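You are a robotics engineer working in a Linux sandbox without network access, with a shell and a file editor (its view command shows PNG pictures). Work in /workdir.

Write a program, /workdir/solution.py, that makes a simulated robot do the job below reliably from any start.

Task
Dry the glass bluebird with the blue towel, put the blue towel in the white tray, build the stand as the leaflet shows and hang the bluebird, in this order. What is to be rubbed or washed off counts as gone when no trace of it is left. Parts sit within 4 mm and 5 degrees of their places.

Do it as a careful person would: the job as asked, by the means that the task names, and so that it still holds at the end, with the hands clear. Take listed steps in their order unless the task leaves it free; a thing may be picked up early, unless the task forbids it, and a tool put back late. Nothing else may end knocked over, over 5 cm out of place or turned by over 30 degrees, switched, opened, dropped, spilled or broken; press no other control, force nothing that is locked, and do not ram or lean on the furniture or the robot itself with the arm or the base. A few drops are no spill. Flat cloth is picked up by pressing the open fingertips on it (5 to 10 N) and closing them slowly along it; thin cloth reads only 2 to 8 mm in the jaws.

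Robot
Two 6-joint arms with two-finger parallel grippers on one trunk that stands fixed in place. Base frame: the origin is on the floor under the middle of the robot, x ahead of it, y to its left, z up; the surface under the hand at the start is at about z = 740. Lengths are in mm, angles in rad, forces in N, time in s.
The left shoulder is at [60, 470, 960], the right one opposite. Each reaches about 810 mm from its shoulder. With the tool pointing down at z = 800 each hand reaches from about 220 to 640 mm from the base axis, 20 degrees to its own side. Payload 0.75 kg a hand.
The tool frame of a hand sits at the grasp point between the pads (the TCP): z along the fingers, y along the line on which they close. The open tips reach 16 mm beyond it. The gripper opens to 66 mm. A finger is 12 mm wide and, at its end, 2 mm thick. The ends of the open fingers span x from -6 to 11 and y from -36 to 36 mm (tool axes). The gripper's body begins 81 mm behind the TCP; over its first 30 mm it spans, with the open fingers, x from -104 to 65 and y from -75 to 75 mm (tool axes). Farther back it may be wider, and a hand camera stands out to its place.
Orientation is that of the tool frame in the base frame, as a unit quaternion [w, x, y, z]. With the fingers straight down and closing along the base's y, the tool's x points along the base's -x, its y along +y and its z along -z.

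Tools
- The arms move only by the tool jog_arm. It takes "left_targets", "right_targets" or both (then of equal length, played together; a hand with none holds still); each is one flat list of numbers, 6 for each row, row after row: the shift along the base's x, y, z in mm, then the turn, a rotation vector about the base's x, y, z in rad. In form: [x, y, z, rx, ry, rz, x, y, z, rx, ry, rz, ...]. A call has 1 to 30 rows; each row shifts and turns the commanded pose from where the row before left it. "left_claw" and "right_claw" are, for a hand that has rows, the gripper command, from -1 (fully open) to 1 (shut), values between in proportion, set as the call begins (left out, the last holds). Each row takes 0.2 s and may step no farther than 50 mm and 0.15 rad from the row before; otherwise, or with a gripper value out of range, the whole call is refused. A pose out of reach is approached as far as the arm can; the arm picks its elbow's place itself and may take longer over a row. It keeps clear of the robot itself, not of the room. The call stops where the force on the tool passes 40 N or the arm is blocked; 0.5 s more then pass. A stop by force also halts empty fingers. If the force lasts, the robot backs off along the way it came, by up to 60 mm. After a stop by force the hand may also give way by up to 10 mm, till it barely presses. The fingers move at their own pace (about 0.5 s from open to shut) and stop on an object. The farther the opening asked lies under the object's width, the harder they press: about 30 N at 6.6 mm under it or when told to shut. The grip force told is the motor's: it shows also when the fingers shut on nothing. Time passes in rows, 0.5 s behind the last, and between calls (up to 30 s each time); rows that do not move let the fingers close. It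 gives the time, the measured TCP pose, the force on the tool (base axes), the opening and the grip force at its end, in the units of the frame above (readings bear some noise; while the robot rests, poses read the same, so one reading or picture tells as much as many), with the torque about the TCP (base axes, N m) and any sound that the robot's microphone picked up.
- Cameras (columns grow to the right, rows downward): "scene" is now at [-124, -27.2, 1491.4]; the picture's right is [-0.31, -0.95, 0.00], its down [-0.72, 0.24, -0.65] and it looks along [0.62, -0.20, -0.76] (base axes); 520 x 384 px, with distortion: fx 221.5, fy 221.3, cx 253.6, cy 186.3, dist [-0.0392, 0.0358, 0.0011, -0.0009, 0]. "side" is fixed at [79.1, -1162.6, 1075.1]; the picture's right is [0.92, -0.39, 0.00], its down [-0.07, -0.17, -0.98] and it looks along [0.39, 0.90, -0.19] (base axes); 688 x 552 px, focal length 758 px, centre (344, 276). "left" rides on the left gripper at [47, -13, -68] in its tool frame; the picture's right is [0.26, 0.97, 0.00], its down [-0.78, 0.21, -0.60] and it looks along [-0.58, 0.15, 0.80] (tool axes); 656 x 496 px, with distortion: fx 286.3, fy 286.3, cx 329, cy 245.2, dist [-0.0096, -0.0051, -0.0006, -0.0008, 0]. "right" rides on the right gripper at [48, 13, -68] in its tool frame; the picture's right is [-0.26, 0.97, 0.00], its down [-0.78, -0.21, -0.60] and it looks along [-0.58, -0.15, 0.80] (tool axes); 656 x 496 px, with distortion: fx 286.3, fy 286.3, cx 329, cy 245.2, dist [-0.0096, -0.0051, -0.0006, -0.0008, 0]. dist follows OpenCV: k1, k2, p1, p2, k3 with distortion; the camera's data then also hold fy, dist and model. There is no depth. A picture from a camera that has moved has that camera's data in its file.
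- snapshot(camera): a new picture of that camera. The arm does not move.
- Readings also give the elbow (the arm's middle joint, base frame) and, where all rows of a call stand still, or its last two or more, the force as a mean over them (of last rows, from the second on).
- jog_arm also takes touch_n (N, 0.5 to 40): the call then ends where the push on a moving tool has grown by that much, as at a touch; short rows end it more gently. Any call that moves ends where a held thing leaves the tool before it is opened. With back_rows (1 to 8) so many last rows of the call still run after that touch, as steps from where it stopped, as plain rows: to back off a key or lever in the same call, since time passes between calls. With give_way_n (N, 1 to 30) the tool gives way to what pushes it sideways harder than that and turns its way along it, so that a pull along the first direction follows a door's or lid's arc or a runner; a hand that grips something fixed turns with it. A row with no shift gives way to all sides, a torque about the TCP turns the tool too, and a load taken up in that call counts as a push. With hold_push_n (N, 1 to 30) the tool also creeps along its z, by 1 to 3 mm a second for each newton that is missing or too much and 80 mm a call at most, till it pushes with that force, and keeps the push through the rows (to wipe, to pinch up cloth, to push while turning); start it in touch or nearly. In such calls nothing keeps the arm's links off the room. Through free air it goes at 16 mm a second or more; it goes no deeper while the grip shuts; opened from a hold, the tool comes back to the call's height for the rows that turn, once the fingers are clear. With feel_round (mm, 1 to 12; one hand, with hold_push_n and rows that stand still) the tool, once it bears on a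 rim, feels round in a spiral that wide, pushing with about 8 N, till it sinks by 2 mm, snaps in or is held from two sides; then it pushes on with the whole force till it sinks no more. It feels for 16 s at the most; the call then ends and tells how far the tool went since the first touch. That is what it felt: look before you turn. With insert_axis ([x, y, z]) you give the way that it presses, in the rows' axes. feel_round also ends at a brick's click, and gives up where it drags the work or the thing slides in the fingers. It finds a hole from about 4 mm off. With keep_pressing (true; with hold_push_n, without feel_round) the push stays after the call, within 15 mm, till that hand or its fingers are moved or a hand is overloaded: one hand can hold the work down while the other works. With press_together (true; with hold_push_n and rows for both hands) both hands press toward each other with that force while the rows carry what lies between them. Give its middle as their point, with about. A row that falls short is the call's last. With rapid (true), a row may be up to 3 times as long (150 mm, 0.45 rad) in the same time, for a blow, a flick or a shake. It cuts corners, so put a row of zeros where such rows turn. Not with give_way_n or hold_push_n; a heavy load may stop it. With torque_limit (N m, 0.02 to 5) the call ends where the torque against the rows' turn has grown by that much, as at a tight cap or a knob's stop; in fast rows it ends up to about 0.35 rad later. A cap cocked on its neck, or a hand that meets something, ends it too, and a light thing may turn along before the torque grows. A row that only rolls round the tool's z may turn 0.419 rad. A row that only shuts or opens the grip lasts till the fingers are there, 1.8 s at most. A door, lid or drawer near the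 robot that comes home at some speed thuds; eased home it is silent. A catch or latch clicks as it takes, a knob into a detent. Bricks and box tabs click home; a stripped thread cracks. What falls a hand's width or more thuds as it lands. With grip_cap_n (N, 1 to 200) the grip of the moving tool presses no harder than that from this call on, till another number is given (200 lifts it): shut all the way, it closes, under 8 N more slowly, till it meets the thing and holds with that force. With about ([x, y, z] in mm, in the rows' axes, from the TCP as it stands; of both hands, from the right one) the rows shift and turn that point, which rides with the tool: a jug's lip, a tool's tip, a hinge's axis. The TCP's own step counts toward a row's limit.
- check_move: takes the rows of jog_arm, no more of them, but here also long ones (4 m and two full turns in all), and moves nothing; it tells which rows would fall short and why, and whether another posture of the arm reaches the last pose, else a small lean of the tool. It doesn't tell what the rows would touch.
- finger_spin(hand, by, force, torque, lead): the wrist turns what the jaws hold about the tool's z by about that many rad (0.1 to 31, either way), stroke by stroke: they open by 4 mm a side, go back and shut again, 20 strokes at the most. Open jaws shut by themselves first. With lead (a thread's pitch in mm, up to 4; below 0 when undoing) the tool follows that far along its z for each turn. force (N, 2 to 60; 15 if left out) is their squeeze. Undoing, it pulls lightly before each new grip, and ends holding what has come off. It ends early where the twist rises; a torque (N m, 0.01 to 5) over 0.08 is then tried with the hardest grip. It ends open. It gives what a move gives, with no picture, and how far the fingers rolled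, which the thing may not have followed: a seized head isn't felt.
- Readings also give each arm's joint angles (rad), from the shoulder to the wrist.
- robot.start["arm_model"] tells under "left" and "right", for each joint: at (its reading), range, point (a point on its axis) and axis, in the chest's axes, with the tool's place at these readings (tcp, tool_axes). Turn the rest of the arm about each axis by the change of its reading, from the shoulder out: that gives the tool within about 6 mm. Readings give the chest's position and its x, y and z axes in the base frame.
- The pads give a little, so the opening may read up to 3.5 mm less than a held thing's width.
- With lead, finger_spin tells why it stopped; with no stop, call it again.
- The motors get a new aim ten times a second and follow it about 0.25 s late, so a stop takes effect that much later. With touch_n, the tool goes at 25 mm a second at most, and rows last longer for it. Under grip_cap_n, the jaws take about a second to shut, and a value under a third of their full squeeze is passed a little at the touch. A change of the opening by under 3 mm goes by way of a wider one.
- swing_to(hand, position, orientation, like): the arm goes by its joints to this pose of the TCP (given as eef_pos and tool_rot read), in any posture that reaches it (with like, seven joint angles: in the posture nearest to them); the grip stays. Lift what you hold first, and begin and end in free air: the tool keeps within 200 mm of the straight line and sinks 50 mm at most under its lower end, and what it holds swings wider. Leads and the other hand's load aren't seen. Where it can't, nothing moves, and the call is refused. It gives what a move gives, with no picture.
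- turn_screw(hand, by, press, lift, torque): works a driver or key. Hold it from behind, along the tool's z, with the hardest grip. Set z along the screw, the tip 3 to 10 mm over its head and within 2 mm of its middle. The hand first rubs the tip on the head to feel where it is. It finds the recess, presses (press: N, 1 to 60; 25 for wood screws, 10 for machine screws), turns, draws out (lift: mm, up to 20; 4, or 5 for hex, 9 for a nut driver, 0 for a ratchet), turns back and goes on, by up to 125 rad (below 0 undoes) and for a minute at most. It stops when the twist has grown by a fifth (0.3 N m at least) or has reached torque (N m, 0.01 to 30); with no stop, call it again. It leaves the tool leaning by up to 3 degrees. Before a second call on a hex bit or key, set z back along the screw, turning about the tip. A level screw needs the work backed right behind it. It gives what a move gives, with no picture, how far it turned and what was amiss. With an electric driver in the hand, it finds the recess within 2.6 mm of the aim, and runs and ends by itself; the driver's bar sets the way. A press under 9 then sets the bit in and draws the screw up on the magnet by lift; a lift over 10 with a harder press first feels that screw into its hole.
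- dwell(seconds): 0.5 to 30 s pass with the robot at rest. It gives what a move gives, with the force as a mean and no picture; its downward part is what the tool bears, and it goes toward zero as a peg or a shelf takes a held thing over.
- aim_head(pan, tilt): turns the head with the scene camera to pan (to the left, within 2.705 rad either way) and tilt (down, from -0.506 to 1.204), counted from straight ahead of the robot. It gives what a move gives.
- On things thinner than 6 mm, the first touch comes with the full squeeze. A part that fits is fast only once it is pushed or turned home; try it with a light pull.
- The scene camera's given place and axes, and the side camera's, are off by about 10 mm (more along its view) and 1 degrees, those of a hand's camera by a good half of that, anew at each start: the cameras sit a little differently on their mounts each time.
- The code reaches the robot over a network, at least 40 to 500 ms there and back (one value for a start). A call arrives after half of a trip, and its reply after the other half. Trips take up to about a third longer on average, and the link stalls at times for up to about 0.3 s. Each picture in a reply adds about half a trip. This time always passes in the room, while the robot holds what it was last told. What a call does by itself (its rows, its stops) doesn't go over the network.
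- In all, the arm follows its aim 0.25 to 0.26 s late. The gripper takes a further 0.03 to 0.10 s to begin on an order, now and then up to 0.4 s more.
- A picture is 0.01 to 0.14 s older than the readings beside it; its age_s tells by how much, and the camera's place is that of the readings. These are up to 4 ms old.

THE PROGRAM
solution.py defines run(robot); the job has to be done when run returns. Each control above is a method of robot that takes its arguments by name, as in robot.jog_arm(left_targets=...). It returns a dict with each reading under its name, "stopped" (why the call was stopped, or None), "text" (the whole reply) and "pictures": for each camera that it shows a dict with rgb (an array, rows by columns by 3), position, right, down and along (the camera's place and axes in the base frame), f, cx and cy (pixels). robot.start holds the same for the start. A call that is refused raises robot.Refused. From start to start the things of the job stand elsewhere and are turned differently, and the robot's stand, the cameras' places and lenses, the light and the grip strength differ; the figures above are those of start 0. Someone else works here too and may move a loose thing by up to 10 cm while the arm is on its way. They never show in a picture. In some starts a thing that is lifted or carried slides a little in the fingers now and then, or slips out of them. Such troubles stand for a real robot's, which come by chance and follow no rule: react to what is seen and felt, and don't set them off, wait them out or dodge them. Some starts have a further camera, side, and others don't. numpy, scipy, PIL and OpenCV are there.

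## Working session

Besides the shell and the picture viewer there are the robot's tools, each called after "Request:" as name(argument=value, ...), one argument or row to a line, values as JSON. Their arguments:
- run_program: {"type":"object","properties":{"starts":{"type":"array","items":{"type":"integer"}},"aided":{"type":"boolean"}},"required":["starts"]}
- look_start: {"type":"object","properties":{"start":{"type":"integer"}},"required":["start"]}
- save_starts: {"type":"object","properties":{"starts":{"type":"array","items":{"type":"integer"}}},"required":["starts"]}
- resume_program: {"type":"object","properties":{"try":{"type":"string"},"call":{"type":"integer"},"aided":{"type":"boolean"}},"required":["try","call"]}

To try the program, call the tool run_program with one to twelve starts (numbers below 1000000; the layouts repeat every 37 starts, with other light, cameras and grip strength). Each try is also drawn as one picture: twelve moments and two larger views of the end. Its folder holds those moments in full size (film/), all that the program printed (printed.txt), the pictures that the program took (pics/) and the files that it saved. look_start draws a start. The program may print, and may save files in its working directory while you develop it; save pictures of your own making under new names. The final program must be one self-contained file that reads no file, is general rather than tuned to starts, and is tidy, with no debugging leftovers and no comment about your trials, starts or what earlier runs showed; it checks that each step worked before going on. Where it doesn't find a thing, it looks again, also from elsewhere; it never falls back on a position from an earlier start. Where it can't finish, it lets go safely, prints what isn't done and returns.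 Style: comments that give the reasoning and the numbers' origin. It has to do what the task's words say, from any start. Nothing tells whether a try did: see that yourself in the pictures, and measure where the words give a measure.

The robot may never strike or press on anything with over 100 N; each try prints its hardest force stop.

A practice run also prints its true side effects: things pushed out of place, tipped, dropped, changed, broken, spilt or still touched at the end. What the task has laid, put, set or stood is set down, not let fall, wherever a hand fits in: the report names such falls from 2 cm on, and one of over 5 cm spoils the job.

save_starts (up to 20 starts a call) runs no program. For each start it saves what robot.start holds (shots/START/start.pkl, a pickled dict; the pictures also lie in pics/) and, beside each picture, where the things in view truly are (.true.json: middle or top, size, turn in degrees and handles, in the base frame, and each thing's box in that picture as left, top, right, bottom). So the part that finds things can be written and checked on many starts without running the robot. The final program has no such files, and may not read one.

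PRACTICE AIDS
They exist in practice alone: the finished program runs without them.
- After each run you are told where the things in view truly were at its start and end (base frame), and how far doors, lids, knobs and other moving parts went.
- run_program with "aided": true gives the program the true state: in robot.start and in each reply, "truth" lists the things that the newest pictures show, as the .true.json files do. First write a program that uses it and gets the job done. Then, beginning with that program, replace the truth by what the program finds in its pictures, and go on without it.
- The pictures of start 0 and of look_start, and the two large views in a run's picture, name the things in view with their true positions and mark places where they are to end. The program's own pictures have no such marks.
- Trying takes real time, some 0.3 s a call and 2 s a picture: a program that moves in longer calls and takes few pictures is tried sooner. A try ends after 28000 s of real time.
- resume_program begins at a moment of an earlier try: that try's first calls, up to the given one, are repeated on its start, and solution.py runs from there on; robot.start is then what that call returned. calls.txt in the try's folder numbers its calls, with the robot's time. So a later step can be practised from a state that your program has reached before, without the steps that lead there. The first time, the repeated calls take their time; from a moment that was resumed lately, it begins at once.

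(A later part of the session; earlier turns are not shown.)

```bash
cd /workdir && ls && wc -l src/*.py dev/*.py && cat src/a_geom.py src/c_vision.py
```

```text
__pycache__
dev
pics
runs
shots
solution.py
src
start0
   288 src/a_geom.py
   257 src/c_vision.py
    92 src/d_models.py
   162 src/d_things.py
   169 src/d_things_search.py
   236 src/e_belief.py
   252 src/f_arm.py
   301 src/g_rig.py
   233 src/h_hands.py
   423 src/i_job.py
    81 dev/aid.py
    82 dev/base.py
     9 dev/calls.py
   108 dev/dv.py
    46 dev/e1.py
   111 dev/e2.py
    38 dev/e3.py
    81 dev/errmodel.py
    38 dev/fitbase.py
    10 dev/hk.py
    62 dev/ideal.py
    16 dev/mont.py
    22 dev/ortho0.py
    20 dev/show.py
    36 dev/sim.py
    14 dev/t.py
     4 dev/t2.py
    14 dev/tab.py
     6 dev/tb.py
    11 dev/tc.py
    24 dev/th.py
    10 dev/tp.py
    22 dev/ts.py
    15 dev/wet.py
  3293 total
import contextlib
import functools
import itertools

import cv2
import numpy as np
from scipy import ndimage
from scipy.spatial.transform import Rotation

# ----------------------------------------------------------------------------------------------
# Geometry. A pose is a 4 x 4 matrix in the base frame; lengths are in mm, angles in rad.
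# ----------------------------------------------------------------------------------------------
TABLE = 740.0
EX, EY, EZ = np.eye(3)


class Trouble(Exception):
    """A step did not work as it should."""


def vec(*a):
    return np.array(a, float)


def unit(v):
    v = np.asarray(v, float)
    return v / np.maximum(np.linalg.norm(v, axis=-1, keepdims=True), 1e-12)


def norm(v):
    return float(np.linalg.norm(v))


def ramp(x, zero, one):
    return np.clip((x - zero) / (one - zero), 0, 1)


def wrap(a, period=2 * np.pi):
    return (a + period / 2) % period - period / 2


def turn(w):
    return cv2.Rodrigues(np.asarray(w, float))[0]


def turn_of(R):
    return Rotation.from_matrix(R).as_rotvec()


def about(axis, a):
    """Turns about x (0), y (1) or z (2) for any array of angles."""
    a = np.asarray(a, float)
    i, j = (axis + 1) % 3, (axis + 2) % 3
    R = np.zeros(a.shape + (3, 3))
    R[..., axis, axis] = 1
    R[..., i, i] = R[..., j, j] = np.cos(a)
    R[..., j, i] = np.sin(a)
    R[..., i, j] = -np.sin(a)
    return R


def pose(p=(0, 0, 0), R=np.eye(3)):
    p, R = np.asarray(p, float), np.asarray(R, float)
    T = np.zeros(np.broadcast_shapes(p.shape[:-1], R.shape[:-2]) + (4, 4))
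    T[..., :3, :3], T[..., :3, 3], T[..., 3, 3] = R, p, 1
    return T


def flat(x, y, yaw, z=TABLE):
    return pose((x, y, z), about(2, yaw))


def inv(T):
    return np.linalg.inv(T)


def at(T, p):
    """Points p of the frame T (or of each of an array of frames) in the frame that T is given in."""
    return np.asarray(p, float) @ np.swapaxes(T[..., :3, :3], -1, -2) + (T[:3, 3] if T.ndim == 2 else T[..., None, :3, 3])


def shifted(T, d):
    return pose(T[..., :3, 3] + d, T[..., :3, :3])


def nudged(T, x):
    """T shifted by x[:3] and turned by x[3:6] about its own origin (outer axes)."""
    return pose(T[:3, 3] + x[:3], turn(x[3:6]) @ T[:3, :3])


def gap_between(A, B):
    """The nudge that takes A to B."""
    return np.r_[B[:3, 3] - A[:3, 3], turn_of(B[:3, :3] @ A[:3, :3].T)]


def yaw_of(T):
    return float(np.arctan2(T[1, 0], T[0, 0]))


def heading(a):
    return vec(np.cos(a), np.sin(a), 0)


def tool_axes(azimuth, tilt, roll=0.0):
    """Fingers down, then leant by tilt so that they point toward azimuth, then rolled about their
    own axis. With no roll the jaws close along a level line and the camera hangs underneath."""
    return about(2, azimuth) @ about(1, np.pi - np.asarray(tilt)) @ about(2, roll)


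# ----------------------------------------------------------------------------------------------
# Arm kinematics. The link lengths and joint ranges are those of robot.start["arm_model"].
# Joints: waist, shoulder, elbow, forearm roll, wrist pitch, wrist roll; the left arm's waist and
# rolls count the other way round, which is undone when they are read.
# ----------------------------------------------------------------------------------------------
SHOULDER = {"left": vec(60, 470, 960), "right": vec(60, -470, 960)}
UPPER_ARM, UPPER_KINK, FOREARM, HAND = 305.9, 0.1974, 300.0, 199.8
# The ranges less a margin. The wrist pitch stays positive and the elbow a little bent: that keeps
# every path in joint space clear of the two singular postures.
Q_LOW = vec(-2.0, -1.2, 0.55, -2.9, 0.15, -2.95)
Q_HIGH = vec(2.0, 1.19, 2.95, 2.9, 2.10, 2.95)


def forward(side, q):
    """Tool pose, elbow and wrist centre for any array of joint vectors."""
    q = np.asarray(q, float)
    R = about(2, q[..., 0])
    elbow = SHOULDER[side] + UPPER_ARM * (R @ about(1, q[..., 1] + UPPER_KINK))[..., 2]
    R = R @ about(1, q[..., 1] + q[..., 2])
    wrist = elbow + FOREARM * R[..., 2]
    R = R @ about(2, q[..., 3]) @ about(1, q[..., 4]) @ about(2, q[..., 5])
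    return pose(wrist + HAND * R[..., 2], R), elbow, wrist


def inverse(side, T):
    """Joint vectors (elbow up) for any array of tool poses; NaN where the arm is too short."""
    R = T[..., :3, :3]
    w = T[..., :3, 3] - HAND * R[..., 2] - SHOULDER[side]
    c = ((w * w).sum(-1) - UPPER_ARM ** 2 - FOREARM ** 2) / (2 * UPPER_ARM * FOREARM)
    bend = np.arccos(np.where(np.abs(c) <= 1, c, np.nan))
    waist = np.arctan2(w[..., 1], w[..., 0])
    lean = (np.arctan2(np.hypot(w[..., 0], w[..., 1]), w[..., 2])
            - np.arctan2(FOREARM * np.sin(bend), UPPER_ARM + FOREARM * c))
    M = np.swapaxes(about(2, waist) @ about(1, lean + bend), -1, -2) @ R
    return np.stack([waist, lean - UPPER_KINK, bend + UPPER_KINK, np.arctan2(M[..., 1, 2], M[..., 0, 2]),
                     np.arccos(np.clip(M[..., 2, 2], -1, 1)), np.arctan2(M[..., 2, 1], -M[..., 2, 0])], -1)


def joint_room(q):
    """The least distance of any joint from its limit; negative where a pose is out of reach."""
    return np.nan_to_num(np.minimum(q - Q_LOW, Q_HIGH - q).min(-1), nan=-1.0)


# ----------------------------------------------------------------------------------------------
# Clearance. The robot and what it carries are sets of balls (x, y, z, radius), the room is boxes.
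# ----------------------------------------------------------------------------------------------
def balls_along(a, b, r, step=None):
    a, b = np.asarray(a, float), np.asarray(b, float)
    n = int(np.ceil(norm(b - a) / (step or 1.2 * r))) + 1
    return np.c_[np.linspace(a, b, n), np.full(n, r)]


# A finger tapers from its 2 x 10 mm end at z = 16 to about 40 mm at the slide; y counts from the pad.
FINGER_BALLS = np.vstack([balls_along((x0, y, z), (x1, y, z), r, 1.7 * r) for x0, x1, y, z, r in (
    (0, 7.5, 1.3, 14.2, 1.9), (-0.5, 7.3, 2.6, 10, 2.7), (-1.5, 7.4, 4.1, 4.5, 3.6), (-3, 7.4, 6, -2.5, 4.8),
    (-4, 7.6, 8.4, -11, 6.3), (-6, 8.3, 11.2, -21, 8.2), (-6, 8, 17, -35, 13), (-3, 5, 18, -52, 17), (0, 0, 18, -68, 21))])


def finger_balls(opening):
    one = FINGER_BALLS + (0, opening / 2, 0, 0)
    return np.vstack([one, one * (1, -1, 1, 1)])


def palm_balls(side):
    """The slide (150 mm wide), the bracket on the -x side, the motor and the hand's camera."""
    y = -13 if side == "left" else 13
    return np.vstack([balls_along((0, -58, -101), (0, 58, -101), 28, 24), balls_along((-35, 0, -114), (-80, 0, -110), 33, 24),
                      balls_along((0, 0, -130), (0, 0, -200), 40), balls_along((49, y, -73), (40, y, -95), 21)])


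class Box:
    def __init__(self, low, high, T=np.eye(4)):
        low, high = np.asarray(low, float), np.asarray(high, float)
        self.frame, self.half = T @ pose((low + high) / 2), (high - low) / 2

    def moved(self, T):
        return Box(-self.half, self.half, T @ self.frame)

    def distance(self, p):
        d = np.abs((p - self.frame[:3, 3]) @ self.frame[:3, :3]) - self.half
        return np.linalg.norm(np.maximum(d, 0), axis=-1) + np.minimum(d.max(-1), 0)

    def entry(self, points, ways, grow=0.0):
        """After how many times its way each point enters the box; infinite if it never does."""
        a, d = (points - self.frame[:3, 3]) @ self.frame[:3, :3], ways @ self.frame[:3, :3] + 1e-9
        t0, t1 = (-self.half - grow - a) / d, (self.half + grow - a) / d
        first = np.minimum(t0, t1).max(-1).clip(0)
        return np.where(first < np.maximum(t0, t1).min(-1), first, np.inf)

    def balls(self):
        r = max(self.half.min(), self.half.max() / 10)
        inner = np.maximum(self.half - r, 0)
        grid = np.stack(np.meshgrid(*[np.linspace(-h, h, int(np.ceil(h / r)) + 1) for h in inner]), -1).reshape(-1, 3)
        return np.c_[at(self.frame, grid), np.full(len(grid), 1.15 * r)]


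def balls_block(balls, points, eye):
    """Whether any of the balls lies between eye and points (arrays that broadcast)."""
    d = eye - points
    length = np.linalg.norm(d, axis=-1, keepdims=True)
    d = d / length
    along = d @ balls[:, :3].T - (d * points).sum(-1, keepdims=True)
    square = (balls[:, :3] ** 2).sum(1) + (points ** 2).sum(-1, keepdims=True) - 2 * points @ balls[:, :3].T
    return ((square - along ** 2 < balls[:, 3] ** 2) & (along > -0.5 * balls[:, 3]) & (along < length)).any(-1)


def clearance(balls, boxes):
    """The least gap between each set of balls (..., n, 4) and the boxes."""
    least = np.full(balls.shape[:-2], 1e3)
    points = balls[..., :3].reshape(-1, 3)
    low, high = np.nanmin(points, 0), np.nanmax(points, 0)
    for box in boxes:
        centre, reach = box.frame[:3, 3], np.abs(box.frame[:3, :3]) @ box.half + 90
        if np.all(centre - reach < high) and np.all(centre + reach > low):
            least = np.minimum(least, (box.distance(balls[..., :3]) - balls[..., 3]).min(-1))
    return least


def moved_balls(T, balls):
    centres = at(T, balls[:, :3])
    return np.concatenate([centres, np.broadcast_to(balls[:, 3:], centres.shape[:-1] + (1,))], -1)


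def link_balls(side, elbow, wrist):
    s = np.linspace(0, 1, 8)[:, None]
    upper = SHOULDER[side] + s[3:] * (elbow[..., None, :] - SHOULDER[side])
    fore = elbow[..., None, :] + s * (wrist - elbow)[..., None, :]
    centres = np.concatenate([upper, fore], -2)
    return np.concatenate([centres, np.full(centres.shape[:-1] + (1,), 46.0)], -1)


def find_path(start, goal, free, rng):
    """A path in joint space, as a list of corners: straight if that is free, else by two random
    trees that grow toward each other, then shortened. free(q) tells it for an array of postures."""
    weight = vec(3, 3, 2, 0.6, 0.8, 0.5)        # about the lever of each joint, in 200 mm

    def steps(a, b):
        return np.linspace(a, b, int(norm((b - a) * weight) / 0.05) + 2)[1:]

    def clear(a, b):
        return bool(free(steps(a, b)).all())

    def grow(tree, target):
        near = int(np.argmin(np.linalg.norm((np.array([n for n, _ in tree]) - target) * weight, axis=1)))
        line = steps(tree[near][0], target)
        ok = free(line)
        n = len(line) if ok.all() else int(np.argmin(ok)) - 1
        if n > 0:
            tree.append((line[n - 1], near))
        return n > 0, ok.all()

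    def branch(tree):
        out, k = [], len(tree) - 1
        while k is not None:
            out.append(tree[k][0])
            k = tree[k][1]
        return out

    if clear(start, goal):
        return [start, goal]
    trees = [[(start, None)], [(goal, None)]]
    for k in range(400):
        a, b = trees[k % 2], trees[1 - k % 2]
        sample = start + rng.random() * (goal - start) + rng.normal(size=6) * (0.15 + k / 400) / np.sqrt(weight)
        sample[1] -= 0.3 * rng.random()          # the free room is above the table
        if grow(a, np.clip(sample, Q_LOW, Q_HIGH))[0] and grow(b, a[-1][0])[1]:
            path = branch(trees[0])[::-1] + branch(trees[1])[1:]
            break
    else:
        return None
    for _ in range(40):
        if len(path) < 3:
            break
        i, j = np.sort(rng.choice(len(path) - 1, 2, replace=False))
        a, b = (path[k] + rng.random() * (path[k + 1] - path[k]) for k in (i, j))
        if clear(a, b):
            path = path[:i + 1] + [a, b] + path[j + 1:]
    return path


# ----------------------------------------------------------------------------------------------
# Pictures
# ----------------------------------------------------------------------------------------------
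class View:
    """One picture, with the camera's lens and its place as told."""

    def __init__(self, picture):
        self.rgb = np.asarray(picture["rgb"], np.float32)
        self.height, self.width = self.rgb.shape[:2]
        self.focal = vec(picture["f"], picture.get("fy", picture["f"]))
        self.middle = vec(picture["cx"], picture["cy"])
        self.lens = np.asarray(picture.get("dist", np.zeros(5)), float)
        axes = np.column_stack([picture["right"], picture["down"], picture["along"]])
        self.told = pose(picture["position"], Rotation.from_matrix(axes).as_matrix())
        self.camera = self.told
        self.hidden = np.zeros(self.rgb.shape[:2], bool)    # by the camera's own fingers
        self.arms = np.zeros((0, 4))                        # balls of the robot that may stand in the way

    def bent(self, n):
        k1, k2, p1, p2, k3 = self.lens
        x, y = n[..., 0], n[..., 1]
        r = np.minimum(x * x + y * y, 3.0)                  # past the picture's corners the model folds back
        g = 1 + r * (k1 + r * (k2 + r * k3))
        return np.stack([x * g + 2 * p1 * x * y + p2 * (r + 2 * x * x), y * g + p1 * (r + 2 * y * y) + 2 * p2 * x * y], -1)

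    def pixel(self, points, camera=None):
        camera = self.camera if camera is None else camera
        d = (np.asarray(points, float) - camera[:3, 3]) @ camera[:3, :3]
        return self.middle + self.focal * self.bent(np.clip(d[..., :2] / np.maximum(d[..., 2:], 1e-3), -20, 20))

    def ray(self, pixels):
        want = (np.asarray(pixels, float) - self.middle) / self.focal
        n = want.copy()
        for _ in range(5):
            n += want - self.bent(n)
        return unit(np.concatenate([n, np.ones(n.shape[:-1] + (1,))], -1) @ self.camera[:3, :3].T)

    def on_level(self, pixels, z):
        d, eye = self.ray(pixels), self.camera[:3, 3]
        return eye + d * ((z - eye[2]) / np.minimum(d[..., 2:], -1e-3))

    def sees(self, pixels, border=3):
        u, v = pixels[..., 0], pixels[..., 1]
        inside = (u > border) & (u < self.width - 1 - border) & (v > border) & (v < self.height - 1 - border)
        return inside & ~self.hidden[np.clip(v, 0, self.height - 1).astype(int), np.clip(u, 0, self.width - 1).astype(int)]

    def table_colour(self):
        """The commonest colour in front of the robot: from the median, by ever narrower means."""
        spots = np.mgrid[260:760:8, -650:250:8, TABLE:TABLE + 1].reshape(3, -1).T
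        pixels = self.pixel(spots)
        colours = np.log(self.sample(pixels[self.sees(pixels)]) + 1.0)
        best = np.median(colours, 0)
        for width in (0.3, 0.2, 0.15, 0.1, 0.1):
            d = colours - best
            shade = d.mean(1, keepdims=True)
            best = best + np.average(d, 0, 1e-9 + np.exp(-((d - 0.8 * shade) ** 2).sum(1) / width ** 2 * 8))
        return np.exp(best)

    def balance(self, grey):
        """Divides by the table's colour, so that the table reads 1, 1, 1. Cutting all channels where
        the first one overflows keeps a blinding white neutral."""
        self.rgb = np.minimum(self.rgb / grey, np.min(255 / grey)).astype(np.float32)

    def colours(self):
        """For each pixel how far (0 to 1) it belongs to each class. Oak and brass are both warm;
        green lies about halfway from blue to red in oak and three quarters of the way in brass."""
        r, g, b = np.moveaxis(cv2.GaussianBlur(self.rgb, (0, 0), 0.6), -1, 0)
        light, warm = (r + g + b) / 3, ramp((r - b) / (r + 0.1), 0.22, 0.42)
        blue = ramp((b - r) / (b + 0.1), 0.25, 0.42) * ramp((b - g) / (b + 0.1), 0.08, 0.18)
        return {"warm": warm, "brass": warm * ramp((g - b) / np.maximum(r - b, 0.01), 0.58, 0.67) * ramp(r, 0.25, 0.4),
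                "blue": blue * ramp(b, 0.6, 0.8), "navy": blue * ramp(g, 0.7, 0.5),
                "dark": ramp(light, 0.66, 0.46) * (1 - warm), "white": ramp(light, 1.03, np.clip(0.97 * light.max(), 1.1, 1.3)) * (1 - warm) * (1 - blue)}

    def sample(self, pixels, image=None):
        image = self.rgb if image is None else image
        flat_ = pixels.reshape(-1, pixels.shape[-2], 2).astype(np.float32)
        out = cv2.remap(image, flat_[..., 0], flat_[..., 1], cv2.INTER_LINEAR, borderMode=cv2.BORDER_REPLICATE)
        return out.reshape(pixels.shape[:-1] + image.shape[2:])


# ----------------------------------------------------------------------------------------------
# Models and their fit to pictures. A model is a list of shapes in the thing's own frame. Each
# shape gives the points of its outline as seen from an eye, and says which lines of sight it
# blocks. An outline point carries its way out of the shape and a contrast: the weights of red,
# green and blue that are higher inside than outside.
# ----------------------------------------------------------------------------------------------
WARM = vec(0.6, 0.4, -1.0)          # brass or oak against anything grey, however bright
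DARK = vec(-0.33, -0.33, -0.33)     # slate against the table
BRIGHT = -DARK
GLOW = vec(0.9, 0.7, -0.6)          # a lit brass or oak face against slate or shade
HOLE = vec(-1.0, -0.8, 0.0)         # a hole in brass or oak
YELLOW = vec(-0.8, 2.2, -1.4)       # brass against oak as well as against grey
BLUE = vec(-1.2, 0.0, 0.9)          # dark blue glass against its lead
TEAL = vec(-1.2, 0.6, 0.6)


def outline(points, tangents, outward, contrast):
    points = np.asarray(points, float)
    return np.hstack([points] + [np.broadcast_to(a, points.shape) for a in (tangents, outward, contrast)])


def spaced(a, b, step):
    n = max(int(norm(b - a) / step), 2)
    return a + (b - a) * ((np.arange(n) + 0.5) / n)[:, None]


class Prism:
    """A rectangle (x0, x1, y0, y1, z) swept to another. skip names the faces (axis, end) whose
    edges do not count, such as the one on the table, which contact shadow blurs. With rounding the
    shape is that much larger all round."""

    def __init__(self, lower, upper, contrast, step=4.0, skip=(), rounding=0.0):
        self.rounding = rounding
        c = np.array([[[(r[i], r[2 + j], r[4]) for r in (lower, upper)] for j in (0, 1)] for i in (0, 1)], float)
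        self.normals, self.offsets, self.edges = np.zeros((3, 2, 3)), np.zeros((3, 2)), []
        for axis, end in np.ndindex(3, 2):
            face = c.take(end, axis)
            n = unit(np.cross(face[1, 1] - face[0, 0], face[0, 1] - face[1, 0]))
            n *= np.sign(n @ (face.mean((0, 1)) - c.mean((0, 1, 2))))
            self.normals[axis, end], self.offsets[axis, end] = n, n @ face[0, 0]
        for k, a, b in np.ndindex(3, 2, 2) if contrast is not None else ():
            one, two = ((k + 1) % 3, a), ((k + 2) % 3, b)
            if one not in skip and two not in skip:
                p, q = np.transpose(c, (one[0], two[0], k, 3))[a, b]
                way = unit(self.normals[one] + self.normals[two])
                self.edges.append((one, two, outline(spaced(p, q, step), unit(q - p), way, contrast)))
        self.corners = c.reshape(-1, 3)

    def outline(self, eye):
        facing = self.normals @ eye > self.offsets
        parts = [rows.copy() for one, two, rows in self.edges if facing[one] != facing[two]]
        for rows in parts if self.rounding else ():
            way = unit(np.cross(rows[0, 3:6], eye - rows[0, :3]))
            rows[:, :3] += self.rounding * way * np.sign(way @ rows[0, 6:9])
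        return parts

    def blocks(self, points, eye):
        normals = self.normals.reshape(6, 3)
        depth, rate = self.offsets.ravel() + 0.55 * self.rounding - 0.3 - points @ normals.T, (eye - points) @ normals.T
        t = depth / np.where(np.abs(rate) < 1e-9, 1e-9, rate)
        return np.where(rate < 0, t, 0).max(1).clip(0) < np.where(rate >= 0, t, 1).min(1).clip(None, 1)


def cuboid(low, high, contrast, step=4.0, skip=(), rounding=0.0):
    (x0, y0, z0), (x1, y1, z1) = np.add(low, rounding), np.subtract(high, rounding)
    return Prism((x0, x1, y0, y1, z0), (x0, x1, y0, y1, z1), contrast, step, skip, rounding)


class Cylinder:
    """From a to b; with tip it tapers to that radius. With rim, the edge of its end at b counts."""

    def __init__(self, a, b, radius, contrast, step=4.0, tip=None, rim=False):
        self.a, self.b = np.asarray(a, float), np.asarray(b, float)
        self.radii, self.rim = (radius, radius if tip is None else tip), rim
        self.radius, self.contrast, self.step, self.axis = min(self.radii), contrast, step, unit(self.b - self.a)

    def outline(self, eye):
        along, length = (eye - self.a) @ self.axis, norm(self.b - self.a)
        across = eye - self.a - along * self.axis
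        c = (self.radii[0] + (self.radii[1] - self.radii[0]) * along / length) / max(norm(across), 1e-6)
        if abs(c) >= 1 or self.contrast is None:
            return []
        u = unit(across)
        v, parts = np.cross(self.axis, u), []
        for w in (c * u + s * np.sqrt(1 - c * c) * v for s in (-1, 1)):
            p, q = self.a + self.radii[0] * w, self.b + self.radii[1] * w
            parts.append(outline(spaced(p, q, self.step), unit(q - p), w, self.contrast))
        if self.rim:
            turns = vec(-1.1, -0.8, -0.3, 0.3, 0.8, 1.1)[:, None]
            w = np.cos(turns) * (-u if along > length else u) + np.sin(turns) * v
            parts.append(outline(self.b + self.radii[1] * w, np.cross(self.axis, w), unit(w + self.axis), self.contrast))
        return parts

    def blocks(self, points, eye):
        d, o = eye - points, points - self.a
        da, oa = d @ self.axis, o @ self.axis
        dr, orr = d - da[:, None] * self.axis, o - oa[:, None] * self.axis
        a, b = (dr * dr).sum(1) + 1e-9, (dr * orr).sum(1)
        root = b * b - a * ((orr * orr).sum(1) - (self.radius - 0.3) ** 2)
        s = np.sqrt(np.maximum(root, 0))
        da = np.where(np.abs(da) < 1e-9, 1e-9, da)
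        caps = np.array([0.3 - oa, norm(self.b - self.a) - 0.3 - oa]) / da
        return (root > 0) & (np.maximum(np.maximum((-b - s) / a, caps.min(0)), 0)
                             < np.minimum(np.minimum((-b + s) / a, caps.max(0)), 1))


class Mark:
    """A closed line (counter-clockwise about its normal) on a flat face."""

    def __init__(self, corners, normal, contrast, step=2.0):
        corners, self.normal = np.asarray(corners, float), np.asarray(normal, float)
        parts = []
        for a, b in zip(corners, np.roll(corners, -1, 0)):
            points = spaced(a, b, step) if norm(b - a) > 1.5 * step else [(a + b) / 2]
            parts.append(outline(points, unit(b - a), np.cross(unit(b - a), self.normal), contrast))
        self.rows = np.vstack(parts)

    def outline(self, eye):
        return [self.rows] if unit(eye - self.rows[0, :3]) @ self.normal > 0.15 else []

    def blocks(self, points, eye):
        return np.zeros(len(points), bool)


def circle(centre, radius, contrast, up=1, n=20):
    a = up * np.arange(n) * 2 * np.pi / n
    ring = np.c_[np.cos(a), np.sin(a), 0 * a] * radius / np.cos(np.pi / n)
    return Mark(np.asarray(centre, float) + ring, up * EZ, contrast, step=99)


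def rectangle(centre, half_x, half_y, contrast, step=2.0, up=1):
    corners = np.array([(-1, -1, 0), (1, -1, 0), (1, 1, 0), (-1, 1, 0)][::up]) * (half_x, half_y, 0)
    return Mark(np.asarray(centre, float) + corners, up * EZ, contrast, step)


def visible_outline(view, camera, things, k):
    """The outline points of things[k] that the camera sees; things is a list of (model, pose)."""
    model, T = things[k]
    eye = camera[:3, 3]
    rows = [r for shape in model for r in shape.outline(at(inv(T), eye))]
    if not rows:
        return np.zeros((0, 12))
    rows = np.vstack(rows)
    world = at(T, rows[:, :3])
    keep = view.sees(view.pixel(world, camera)) & ((world - eye) @ camera[:3, 2] > 20) & ~balls_block(view.arms, world, eye)
    for other, U in things:
        back = inv(U)
        for shape in other:
            keep &= ~shape.blocks(at(back, world), at(back, eye))
    return rows[keep]


def find_edges(view, camera, T, rows, reach):
    """For each outline point the best edge within reach units across it: its pixel, the outline's
    normal there (units to a pixel) and the edge's strength. A unit is 0.8 px and 0.25 mm together."""
    p = view.pixel(at(T, rows[:, :3]), camera)
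    t = unit(view.pixel(at(T, rows[:, :3] + 0.1 * rows[:, 3:6]), camera) - p)
    n = np.c_[t[:, 1], -t[:, 0]]
    out = view.pixel(at(T, rows[:, :3] + 0.1 * rows[:, 6:9]), camera) - p
    size = 0.8 + 0.25 * view.focal[0] / np.linalg.norm(at(T, rows[:, :3]) - camera[:3, 3], axis=1)
    n *= np.where((n * out).sum(1) < 0, -size, size)[:, None]
    s = np.arange(-reach - 2, reach + 2.01, 0.5)
    line = p[:, None] + s[:, None] * n[:, None]
    colours = sum(view.sample(line + side * t[:, None]) for side in (-1.0, 0.0, 1.0)) / 3
    fall = -ndimage.gaussian_filter1d((colours * rows[:, None, 9:]).sum(-1), 1.6, axis=1, order=1) * 2
    fall *= view.sees(line, 1)
    peak = np.zeros(fall.shape, bool)
    peak[:, 3:-3] = ((fall[:, 1:-1] >= fall[:, :-2]) & (fall[:, 1:-1] > fall[:, 2:]))[:, 2:-2]
    worth = np.where(peak, np.sqrt(np.maximum(fall, 0)) * np.exp(-0.5 * (s / (0.8 * reach)) ** 2), 0)
    i, j = np.arange(len(p)), np.clip(worth.argmax(1), 1, len(s) - 2)
    a, b, c = fall[i, j - 1], fall[i, j], fall[i, j + 1]
    offset = s[j] + 0.25 * np.clip((a - c) / np.minimum(a - 2 * b + c, -1e-9), -1, 1)
    return p + offset[:, None] * n, n / size[:, None] ** 2, np.where(worth.max(1) > 0, b, 0)
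```

```bash
cd /workdir && cat src/d_models.py src/d_things.py
```

```text
# ----------------------------------------------------------------------------------------------
# The things, measured in close pictures from the hands
# ----------------------------------------------------------------------------------------------
def finger_model(s):
    def across(a, b):
        return sorted((s * a, s * b))
    return [Prism((-13.8, 16.0, *across(3.5, 17.4), -20), (-1.15, 8.75, *across(0, 1.8), 16), DARK, 1.5, [(2, 0)])]


FINGERS = {s: finger_model(s) for s in (-1, 1)}
# The hump at a finger's root, as corners of its hull; it only serves to mask the picture.
FINGER_HUMP = np.array([(x, y, z) for x in (-18.5, 20.5) for y, z in ((4, -26), (19, -26), (29, -36), (33, -46), (28, -62), (4, -62))], float)


def finger_mask(view, mount, opening):
    mask = np.zeros((view.height, view.width), np.uint8)
    for s in (-1, 1):
        for corners in (FINGERS[s][0].corners, FINGER_HUMP * (1, s, 1)):
            hull = cv2.convexHull(view.pixel(corners + (0, s * opening / 2, 0), mount).astype(np.float32))
            cv2.fillConvexPoly(mask, np.round(hull).astype(np.int32), 1)
    return cv2.dilate(mask, np.ones((7, 7), np.uint8)) > 0


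# The base: origin under its middle, x along it, the name plate toward -y.
SLAB_TOP, SOCKET_TOP, SOCKET_X, SOCKET_RADIUS = 20.5, 34.0, 75.5, 9.7
BASE = [cuboid((-100, -45, 0), (100, 45, SLAB_TOP), DARK, 5.0, [(2, 0)]), rectangle((0, -31, SLAB_TOP + 0.3), 35.4, 9.25, GLOW, 3.0)]
for _x in (-SOCKET_X, SOCKET_X):
    BASE += [Cylinder((_x, 0, SLAB_TOP), (_x, 0, SOCKET_TOP), SOCKET_RADIUS, None),
             circle((_x, 0, SOCKET_TOP), SOCKET_RADIUS, GLOW), circle((_x, 0, SOCKET_TOP), 4.86, HOLE, n=12)]


# An upright: origin in its foot, z along it. Soft edges make brass look 0.3 mm thinner than it is.
ROD_LENGTH, ROD_SHOULDER = 206.0, 186.5
ROD = [Cylinder((0, 0, 30), (0, 0, 0), 4.4, YELLOW, 2.0, rim=True),
       Cylinder((0, 0, 30), (0, 0, ROD_SHOULDER), 4.4, YELLOW, 5.0, rim=True),
       Cylinder((0, 0, ROD_SHOULDER), (0, 0, 203.5), 2.55, YELLOW, 2.0),
       Cylinder((0, 0, 203.5), (0, 0, ROD_LENGTH), 2.55, YELLOW, 1.0, tip=1.2, rim=True)]

# Their holder: origin under the first hole, x along it. The third hole is empty.
HOLDER_TOP, HOLDER_FLOOR, HOLDER_HOLES = 36.5, 4.0, (0.0, 50.0)
HOLDER = [cuboid((-18.5, -15.7, 0), (125.5, 15.7, HOLDER_TOP), WARM, 5.0, [(2, 0)]), circle((106, 0, HOLDER_TOP), 3.7, HOLE, n=10)]

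# The bar: origin in its middle, x along it, the holes along z. It is the same either way up.
BAR_HALF = 8.0
BAR = [cuboid((-90.2, -7.7, -7.7), (90.2, 7.7, 7.7), WARM)]
for _up in (-1, 1):
    BAR += [circle((x, 0, _up * BAR_HALF), 3.3, HOLE, _up, 10) for x in (-SOCKET_X, SOCKET_X)]
    BAR += [rectangle((0, 0, _up * BAR_HALF), 3.3, 3.3, HOLE, 2.0, _up)]

# The hook: origin under the middle of its cube, the peg toward -z, the wire toward -y.
CUBE, PEG = 14.5, 19.3
WIRE = np.array([(0, -6.7, 6.2), (0, -20, 6.2), (0, -30.3, 1.4), (0, -42, 6.6)])
HOOK = [cuboid((-6.7, -6.7, 0), (6.7, 6.7, CUBE), YELLOW, 2.0, rounding=1.5),
        cuboid((-2.8, -2.8, 2.8 - PEG), (2.8, 2.8, 0), YELLOW, 2.0, [(2, 0), (2, 1)]),
        Prism((-1.6, 1.6, -1.6, 1.6, -PEG), (-2.8, 2.8, -2.8, 2.8, 2.8 - PEG), YELLOW, 1.5, [(2, 1)])]
HOOK += [Cylinder(a, b, 1.1, YELLOW, 2.0) for a, b in zip(WIRE, WIRE[1:])]

# The bird: origin under its middle as it lies, the ring toward +y, the beak toward +x. The panes
# were traced on a picture rectified to its face, each counter-clockwise.
BIRD_FACE, RING = 3.5, vec(-0.5, 75.0, 2.5)
PANES = [(BLUE, (-1.4, 65.2, -4.4, 57, -4.6, 43.7, -2.8, 37.9, 4, 27.2, 13.6, 23.4, 23.2, 14.7, 22, 22.8, 12.4, 38.6, 3.7, 48.8)),
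         (BLUE, (-52.7, 33.3, -51.5, 23.9, -44.4, 16.6, -28.2, 13.6, -15, 15.2, -17.4, 22.4, -29.9, 23.5, -41.2, 26.6)),
         (BLUE, (-44.2, 12.5, -42.3, 6.5, -35.6, 0.9, -24.3, -1.1, -2, 3, -13, 11.5, -25.7, 10.3)),
         (BLUE, (-14.2, 22.9, -7.9, 11.1, 0.7, 5.5, 7.3, 11.2, 19.4, 12.5, 11.7, 21.2, -1.2, 24.1)),
         (BLUE, (22.6, 8.8, 10.6, 9.1, 3.8, 3.8, 4.9, -3, 10.6, -10.2, 17.7, -3.5)),
         (BLUE, (-21.9, -5.1, -18, -9.3, -10.5, -11.6, 0.4, -6, 0.9, 0.9)),
         (BLUE, (-11.9, -14.9, -6, -18.8, 1.6, -16, 8.2, -11.5, 3.1, -7.9)),
         (BLUE, (-2.6, -31.4, -10, -41, -18.9, -57.9, -23.5, -71.7, -22.2, -80.3, -12.8, -74.8, -11.7, -55.8, -7.9, -48, -1.2, -41.8)),
         (BLUE, (-1.4, -44.9, -6, -50.7, -9.2, -59.5, -9.1, -74.4, -2.8, -74.4, 0.7, -70, -1, -62.7)),
         (BLUE, (33.9, 14.5, 38.7, 4.6, 46.2, 2.6, 44.9, 8, 39.8, 14)),
         (WARM, (30.9, 12.7, 25.6, 8.4, 23.4, -1.1, 16.5, -9.2, 25.2, -9, 32.4, -12.9, 35.7, -7.3, 41.4, -1.3, 36.2, 3)),
         (WARM, (2, -45.1, 2.6, -60.5, 8.3, -63.3, 16.3, -63.6, 24.2, -60.1, 30.3, -56.1, 16.4, -45.8)),
         (TEAL, (31.4, -25.2, 12.4, -38.4, 31.7, -52.9, 33.2, -44.3, 33.7, -29.8)),
         (BRIGHT, (-0.3, -27.6, 1.9, -36.4, 10.1, -35.2, 20.6, -29.7, 29.2, -21.2, 30.9, -15.1, 19, -11.5, 11.3, -13.1, 2.5, -20.1))]
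PANES = [(contrast, np.c_[np.reshape(xy, (-1, 2)), np.full(len(xy) // 2, BIRD_FACE)]) for contrast, xy in PANES]
BIRD = [Mark(corners, EZ, contrast, 4.0) for contrast, corners in PANES]
BIRD += [Mark(corners[::-1] - 2 * EZ, -EZ, contrast, 4.0) for contrast, corners in PANES]      # the same from behind

# The padded block that the bird lies on, in the bird's own axes.
BLOCK_TOP = 45.0
BLOCK = [cuboid((-39, -70, 0), (39, 56, BLOCK_TOP), None)]

# The tray: the outside of its rim, with corners of 15 mm radius.
TRAY_HALF, TRAY_TOP = vec(95.6, 83.0), 22.0
TRAY = [Mark([(*(np.sign(heading(a + np.pi / 4)[:2]) * (TRAY_HALF - 15) + 15 * heading(a + b)[:2]), TRAY_TOP)
              for a in np.arange(4) * np.pi / 2 for b in np.linspace(0, np.pi / 2, 4)], EZ, BRIGHT, 8.0)]

# The leaflet: a sheet of 420 x 300 mm that leans back; origin under its front edge, x along that.
LEAFLET_HALF, LEAFLET_TOP = 210.5, vec(0, 148, 267)
LEAFLET_SHEET = np.array([vec(-LEAFLET_HALF, 0, 4), vec(LEAFLET_HALF, 0, 4), LEAFLET_TOP + LEAFLET_HALF * EX, LEAFLET_TOP - LEAFLET_HALF * EX])
LEAFLET = [Mark(LEAFLET_SHEET, unit(np.cross(EX, LEAFLET_TOP)), BRIGHT, 14.0)]


# ----------------------------------------------------------------------------------------------
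# How the things can be held. A grasp is the tool's pose in the thing's frame.
# ----------------------------------------------------------------------------------------------
PAD_X = 3.5         # the middle of the pads, along the tool's x


def degrees(*a):
    return np.radians(np.arange(*a))


def leaning(tilt, toward, down=-EZ):
    return np.cos(tilt) * down + np.sin(tilt) * toward


class Grasps:
    """Each entry: the point between the pads, the line on which they close, the way the fingers
    point, how far the tips reach past that point, the thing's width there, and a cost. That gives
    two holds. With slants the open hand may also come askew, which reaches farther; the pads then
    square the thing up as they close. poses are all ways to come, hold tells what each leads to."""

    def __init__(self, entries, slants=(), play=16.0):
        holds, about_holds, poses, about_poses = [], [], [], []
        for point, closing, way, depth, width, cost in entries:
            for y in (unit(closing), -unit(closing)):
                R = np.column_stack([np.cross(y, way), y, way])
                for lean, twist, back in ((0, 0, 0), *slants):
                    S = R @ about(0, lean) @ about(2, twist)
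                    slant = np.hypot(lean, twist)
                    poses.append(pose(point - S @ (PAD_X, 0, 16 - depth + back), S))
                    about_poses.append((len(holds), slant, cost + (1.5 + 3 * slant + 0.3 * back if slant else 0)))
                holds.append(poses[-1 - len(slants)])
                about_holds.append((width, cost))
        self.holds, self.poses, self.play = np.array(holds), np.array(poses), play
        self.widths, self.hold_costs = np.array(about_holds).T
        hold, self.slants, self.costs = np.array(about_poses).T
        self.hold = hold.astype(int)


SLANTS = [(*np.radians((lean, twist)), back) for lean in (-26, -13, 0, 13, 26) for twist in (-20, 0, 20) for back in (0, 2.5) if lean or twist]


def rod_grasps():
    """A little above the middle; the shallow ones are for a rod that lies on the table."""
    return Grasps([(vec(0, 0, 110), heading(a + np.pi / 2), leaning(tilt, heading(a)), depth, 9.5, 0.4 * abs(tilt - 1.3) + cost)
                   for a in degrees(0, 360, 15) for tilt, depth, cost in
                   [(tilt, 10, 0) for tilt in degrees(45, 106, 15)] + [(tilt, 3.5 - 5.5 * abs(np.cos(tilt)), 1.5) for tilt in degrees(60, 106, 15)]])


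def bar_grasps():
    return Grasps([(vec(x, 0, 0), np.cross(down, EX), leaning(tilt, EX, down), 4.5 - 1.5 * abs(tilt), 15.6, 0.5 * abs(tilt) + abs(x) / 60 + abs(down[1]))
                   for tilt in degrees(-60, 61, 12) for x in (-40, 0, 40) for down in (EZ, -EZ, EY, -EY)], SLANTS)


def hook_grasps():
    """By the cube's two free sides; else by its front and back, with the tips stopping 2.5 mm short
    of the wire's axis; else, only to move it, by the peg."""
    sides = [(vec(0, 0, 8), EX, leaning(tilt, EY), 4, 13.6, 0.3 * abs(tilt)) for tilt in degrees(-180, 180, 12)]
    front = [(WIRE[0] * EZ, EY, leaning(tilt, EX), -2.5, 13.6, 0.8 + 0.25 * (10 - abs(6.7 * np.sin(tilt)) - abs(1.05 + 7.25 * np.cos(tilt))))
             for tilt in degrees(-180, 180, 12)]
    peg = [(vec(0, 0, -11), closing, leaning(tilt, np.cross(closing, EZ), EZ), 3, 5.8, 1.5) for closing in (EX, EY) for tilt in degrees(-90, 91, 30)]
    return Grasps(sides + front + peg, SLANTS, 14.0)


def bird_grasps():
    """Across the tail's root: one pad in the notch behind it (x = -7), one on the belly (x = 36.5)."""
    return Grasps([(vec(14.7, -29, 2.5), EX, leaning(tilt, EY), 1.5 - 2 * abs(tilt), 43.5, 2 * abs(tilt)) for tilt in degrees(-30, 31, 10)], play=10.0)


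def base_grasps():
    """The slab is too wide for the jaws, so the base is held by a socket; the tips stay 2.5 mm off the slab."""
    return Grasps([(vec(x, 0, 29), heading(a + np.pi / 2), leaning(tilt, heading(a)), (6 - 5 * np.sin(tilt)) / np.cos(tilt), 2 * SOCKET_RADIUS, 0.5 * tilt)
                   for x in (-SOCKET_X, SOCKET_X) for a in degrees(0, 360, 15) for tilt in degrees(0, 46, 15)])


def towel_grasps():
    """In its middle, with the lower corner of the fingertips 4 mm over what it lies on."""
    return Grasps([(vec(0, 0, 4 + 5 * np.sin(tilt)), heading(a + np.pi / 2), leaning(tilt, heading(a)), 0, 2, 1.5 * tilt + 0.2 * abs(np.sin(a)))
                   for a in degrees(0, 360, 15) for tilt in degrees(0, 41, 10)], play=64.0)


# ----------------------------------------------------------------------------------------------
# What the things look like from afar: groups of points that should show a colour class, or not
# ----------------------------------------------------------------------------------------------
def grid(xs, ys, z):
    return np.array([(x, y, z) for x in xs for y in ys], float)


def border(x0, x1, y0, y1, z, step):
    corners = np.array([(x0, y0, z), (x1, y0, z), (x1, y1, z), (x0, y1, z)], float)
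    return np.vstack([spaced(a, b, step) for a, b in zip(corners, np.roll(corners, -1, 0))])


def ring(centre, radius, n):
    return np.array([centre + radius * heading(a) for a in np.arange(n) * 2 * np.pi / n])


def pane_middles(contrast):
    return np.array([0.35 * corners[k] + 0.65 * corners.mean(0) for c, corners in PANES if c is contrast for k in (0, len(corners) // 2)])


def on_sheet(points):
    return at(SHEET_FRAME, points[:, [0, 2, 1]])


SHEET_FRAME = pose(R=about(0, -np.arctan2(LEAFLET_TOP[1], LEAFLET_TOP[2])))
LOOKS = {
    "base": [("warm", grid(range(-28, 29, 14), (-35, -27), SLAB_TOP)), ("dark", border(-92, 92, -17, 38, SLAB_TOP, 22)),
             ("warm", np.vstack([ring(vec(x, 0, SOCKET_TOP), 7, 6) for x in (-SOCKET_X, SOCKET_X)])),
             ("not dark", border(-116, 116, -61, 61, 10, 24))],
    "upright": [("brass", spaced(vec(0, 0, 0), vec(0, 0, ROD_LENGTH), 10)),
                ("not brass", np.vstack([spaced(vec(0, y, 0), vec(0, y, ROD_LENGTH), 30) for y in (-13, 13)]))],
    "holder": [("warm", border(-13, 120, -9, 9, 30, 16)), ("not warm", border(-38, 145, -36, 36, 18, 20)),
               *[("warm", spaced(vec(x, 0, 60), vec(x, 0, 180), 15)) for x in HOLDER_HOLES]],
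    "bar": [("warm", border(-86, 86, -4, 4, 4, 12)), ("not warm", border(-103, 103, -21, 21, 0, 14))],
    "cube": [("brass", np.vstack([np.zeros(3), ring(0, 4.5, 6)])), ("not brass", ring(0, 19, 14))],
    "bird": [("navy", pane_middles(BLUE)), ("warm", pane_middles(WARM)), ("not dark", pane_middles(BRIGHT)),
             ("not navy", border(-62, 56, -90, 78, BIRD_FACE, 24))],
    "tray": [("white", grid(range(-75, 76, 25), range(-60, 61, 24), 5)), ("not white", border(-108, 108, -96, 96, 12, 22))],
    "leaflet": [("dark", on_sheet(grid(range(70, 181, 22), (50, 92), 0))), ("dark", on_sheet(spaced(vec(-68, 54, 0), vec(10, 34, 0), 12))),
                ("white", on_sheet(border(-195, 195, 14, 285, 0, 25))), ("white", on_sheet(grid((-98, 34), range(20, 121, 20), 0))),
                ("not white", np.vstack([grid(range(-200, 201, 40), (-18,), 0), grid((-232, 232), range(-5, 36, 10), 0)]))],
}


class Kind:
    """rests: the ways it may lie on the table. twins: the poses that look much the same from afar.
    covers: the solids whose colours might be taken for another thing's."""

    def __init__(self, edges=(), solids=(), grasps=None, rests=(np.eye(4),), twins=(), covers=slice(None)):
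        self.edges, self.solids, self.grasps, self.rests, self.twins = edges, solids, grasps, np.array(rests), (np.eye(4), *twins)
        self.covers = solids[covers]
        self.balls = np.vstack([np.zeros((0, 4))] + [box.balls() for box in solids])
        self.corners = np.vstack([np.zeros((0, 3))] + [at(box.frame, box.half * list(itertools.product((-1, 1), repeat=3))) for box in solids])


# The hook lies as an arch on its peg and wire (leaning by 32 degrees), on a side, on its back or on its head.
HOOK_RESTS = [pose((0, 0, 16.8), about(0, 0.56)), pose((0, 0, 6.9), about(1, np.pi / 2)), pose((0, 0, 6.9), about(1, -np.pi / 2)),
              pose((0, 0, 6.9), about(0, -np.pi / 2)), pose((0, 0, CUBE), about(0, np.pi))]
KINDS = {
    "base": Kind(BASE, [Box((-100, -45, 0), (100, 45, SLAB_TOP)), Box((-36, -41, 19), (36, -21, 21))]
                 + [Box((x - 9.7, -9.7, SLAB_TOP), (x + 9.7, 9.7, SOCKET_TOP)) for x in (-SOCKET_X, SOCKET_X)], base_grasps(), covers=slice(1, None)),
    "upright": Kind(ROD, [Box((-4.5, -4.5, z), (4.5, 4.5, z + ROD_LENGTH / 2)) for z in (0, ROD_LENGTH / 2)], rod_grasps(),
                    [pose((-ROD_LENGTH / 2, 0, 4.7), about(1, np.pi / 2))], [pose((0, 0, ROD_LENGTH), about(0, np.pi))]),
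    "holder": Kind(HOLDER, [Box((-19, -16, 0), (126, 16, HOLDER_TOP))]),
    "bar": Kind(BAR, [Box((x, -8, -8), (x + 90, 8, 8)) for x in (-90, 0)], bar_grasps(), [pose((0, 0, BAR_HALF))], [pose(R=about(0, np.pi / 2))]),
    "hook": Kind(HOOK, [Box((-6.7, -6.7, 0), (6.7, 6.7, CUBE)), Box((-3, -3, -PEG), (3, 3, 0)), Box((-1.5, -43, 0), (1.5, -6.7, 7.5))],
                 hook_grasps(), HOOK_RESTS),
    "bird": Kind(BIRD, [Box((-53, -12, 0), (47, 36, 5)), Box((-8, 36, 0), (22, 66, 5)), Box((-7, 66, 1), (6, 82, 4)),
                        Box((-3, -46, 0), (33, -12, 5)), Box((-25, -82, 0), (33, -46, 5))], bird_grasps(), [pose((0, 0, BLOCK_TOP)), np.eye(4)]),
    "block": Kind(BLOCK, [Box((-39, -70, 0), (39, 56, BLOCK_TOP))]),
    "tray": Kind(TRAY, [Box((-96, -83, 0), (96, 83, 4))] + [Box((x - 5, -83, 0), (x + 5, 83, 24)) for x in (-91, 91)]
                 + [Box((-96, y - 5, 0), (96, y + 5, 24)) for y in (-78, 78)], twins=[pose(R=about(2, np.pi / 2))], covers=slice(0)),
    "towel": Kind((), [Box((-75, -85, 0), (75, 85, 20))], towel_grasps(), covers=slice(0)),
    "leaflet": Kind(LEAFLET, [Box((-LEAFLET_HALF, -3, 0), (LEAFLET_HALF, 60, norm(LEAFLET_TOP)), SHEET_FRAME)]),
}
KINDS.update({"finger%+d" % s: Kind(FINGERS[s]) for s in (-1, 1)})


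def kind_of(name):
    return KINDS[name.split()[-1]]
```

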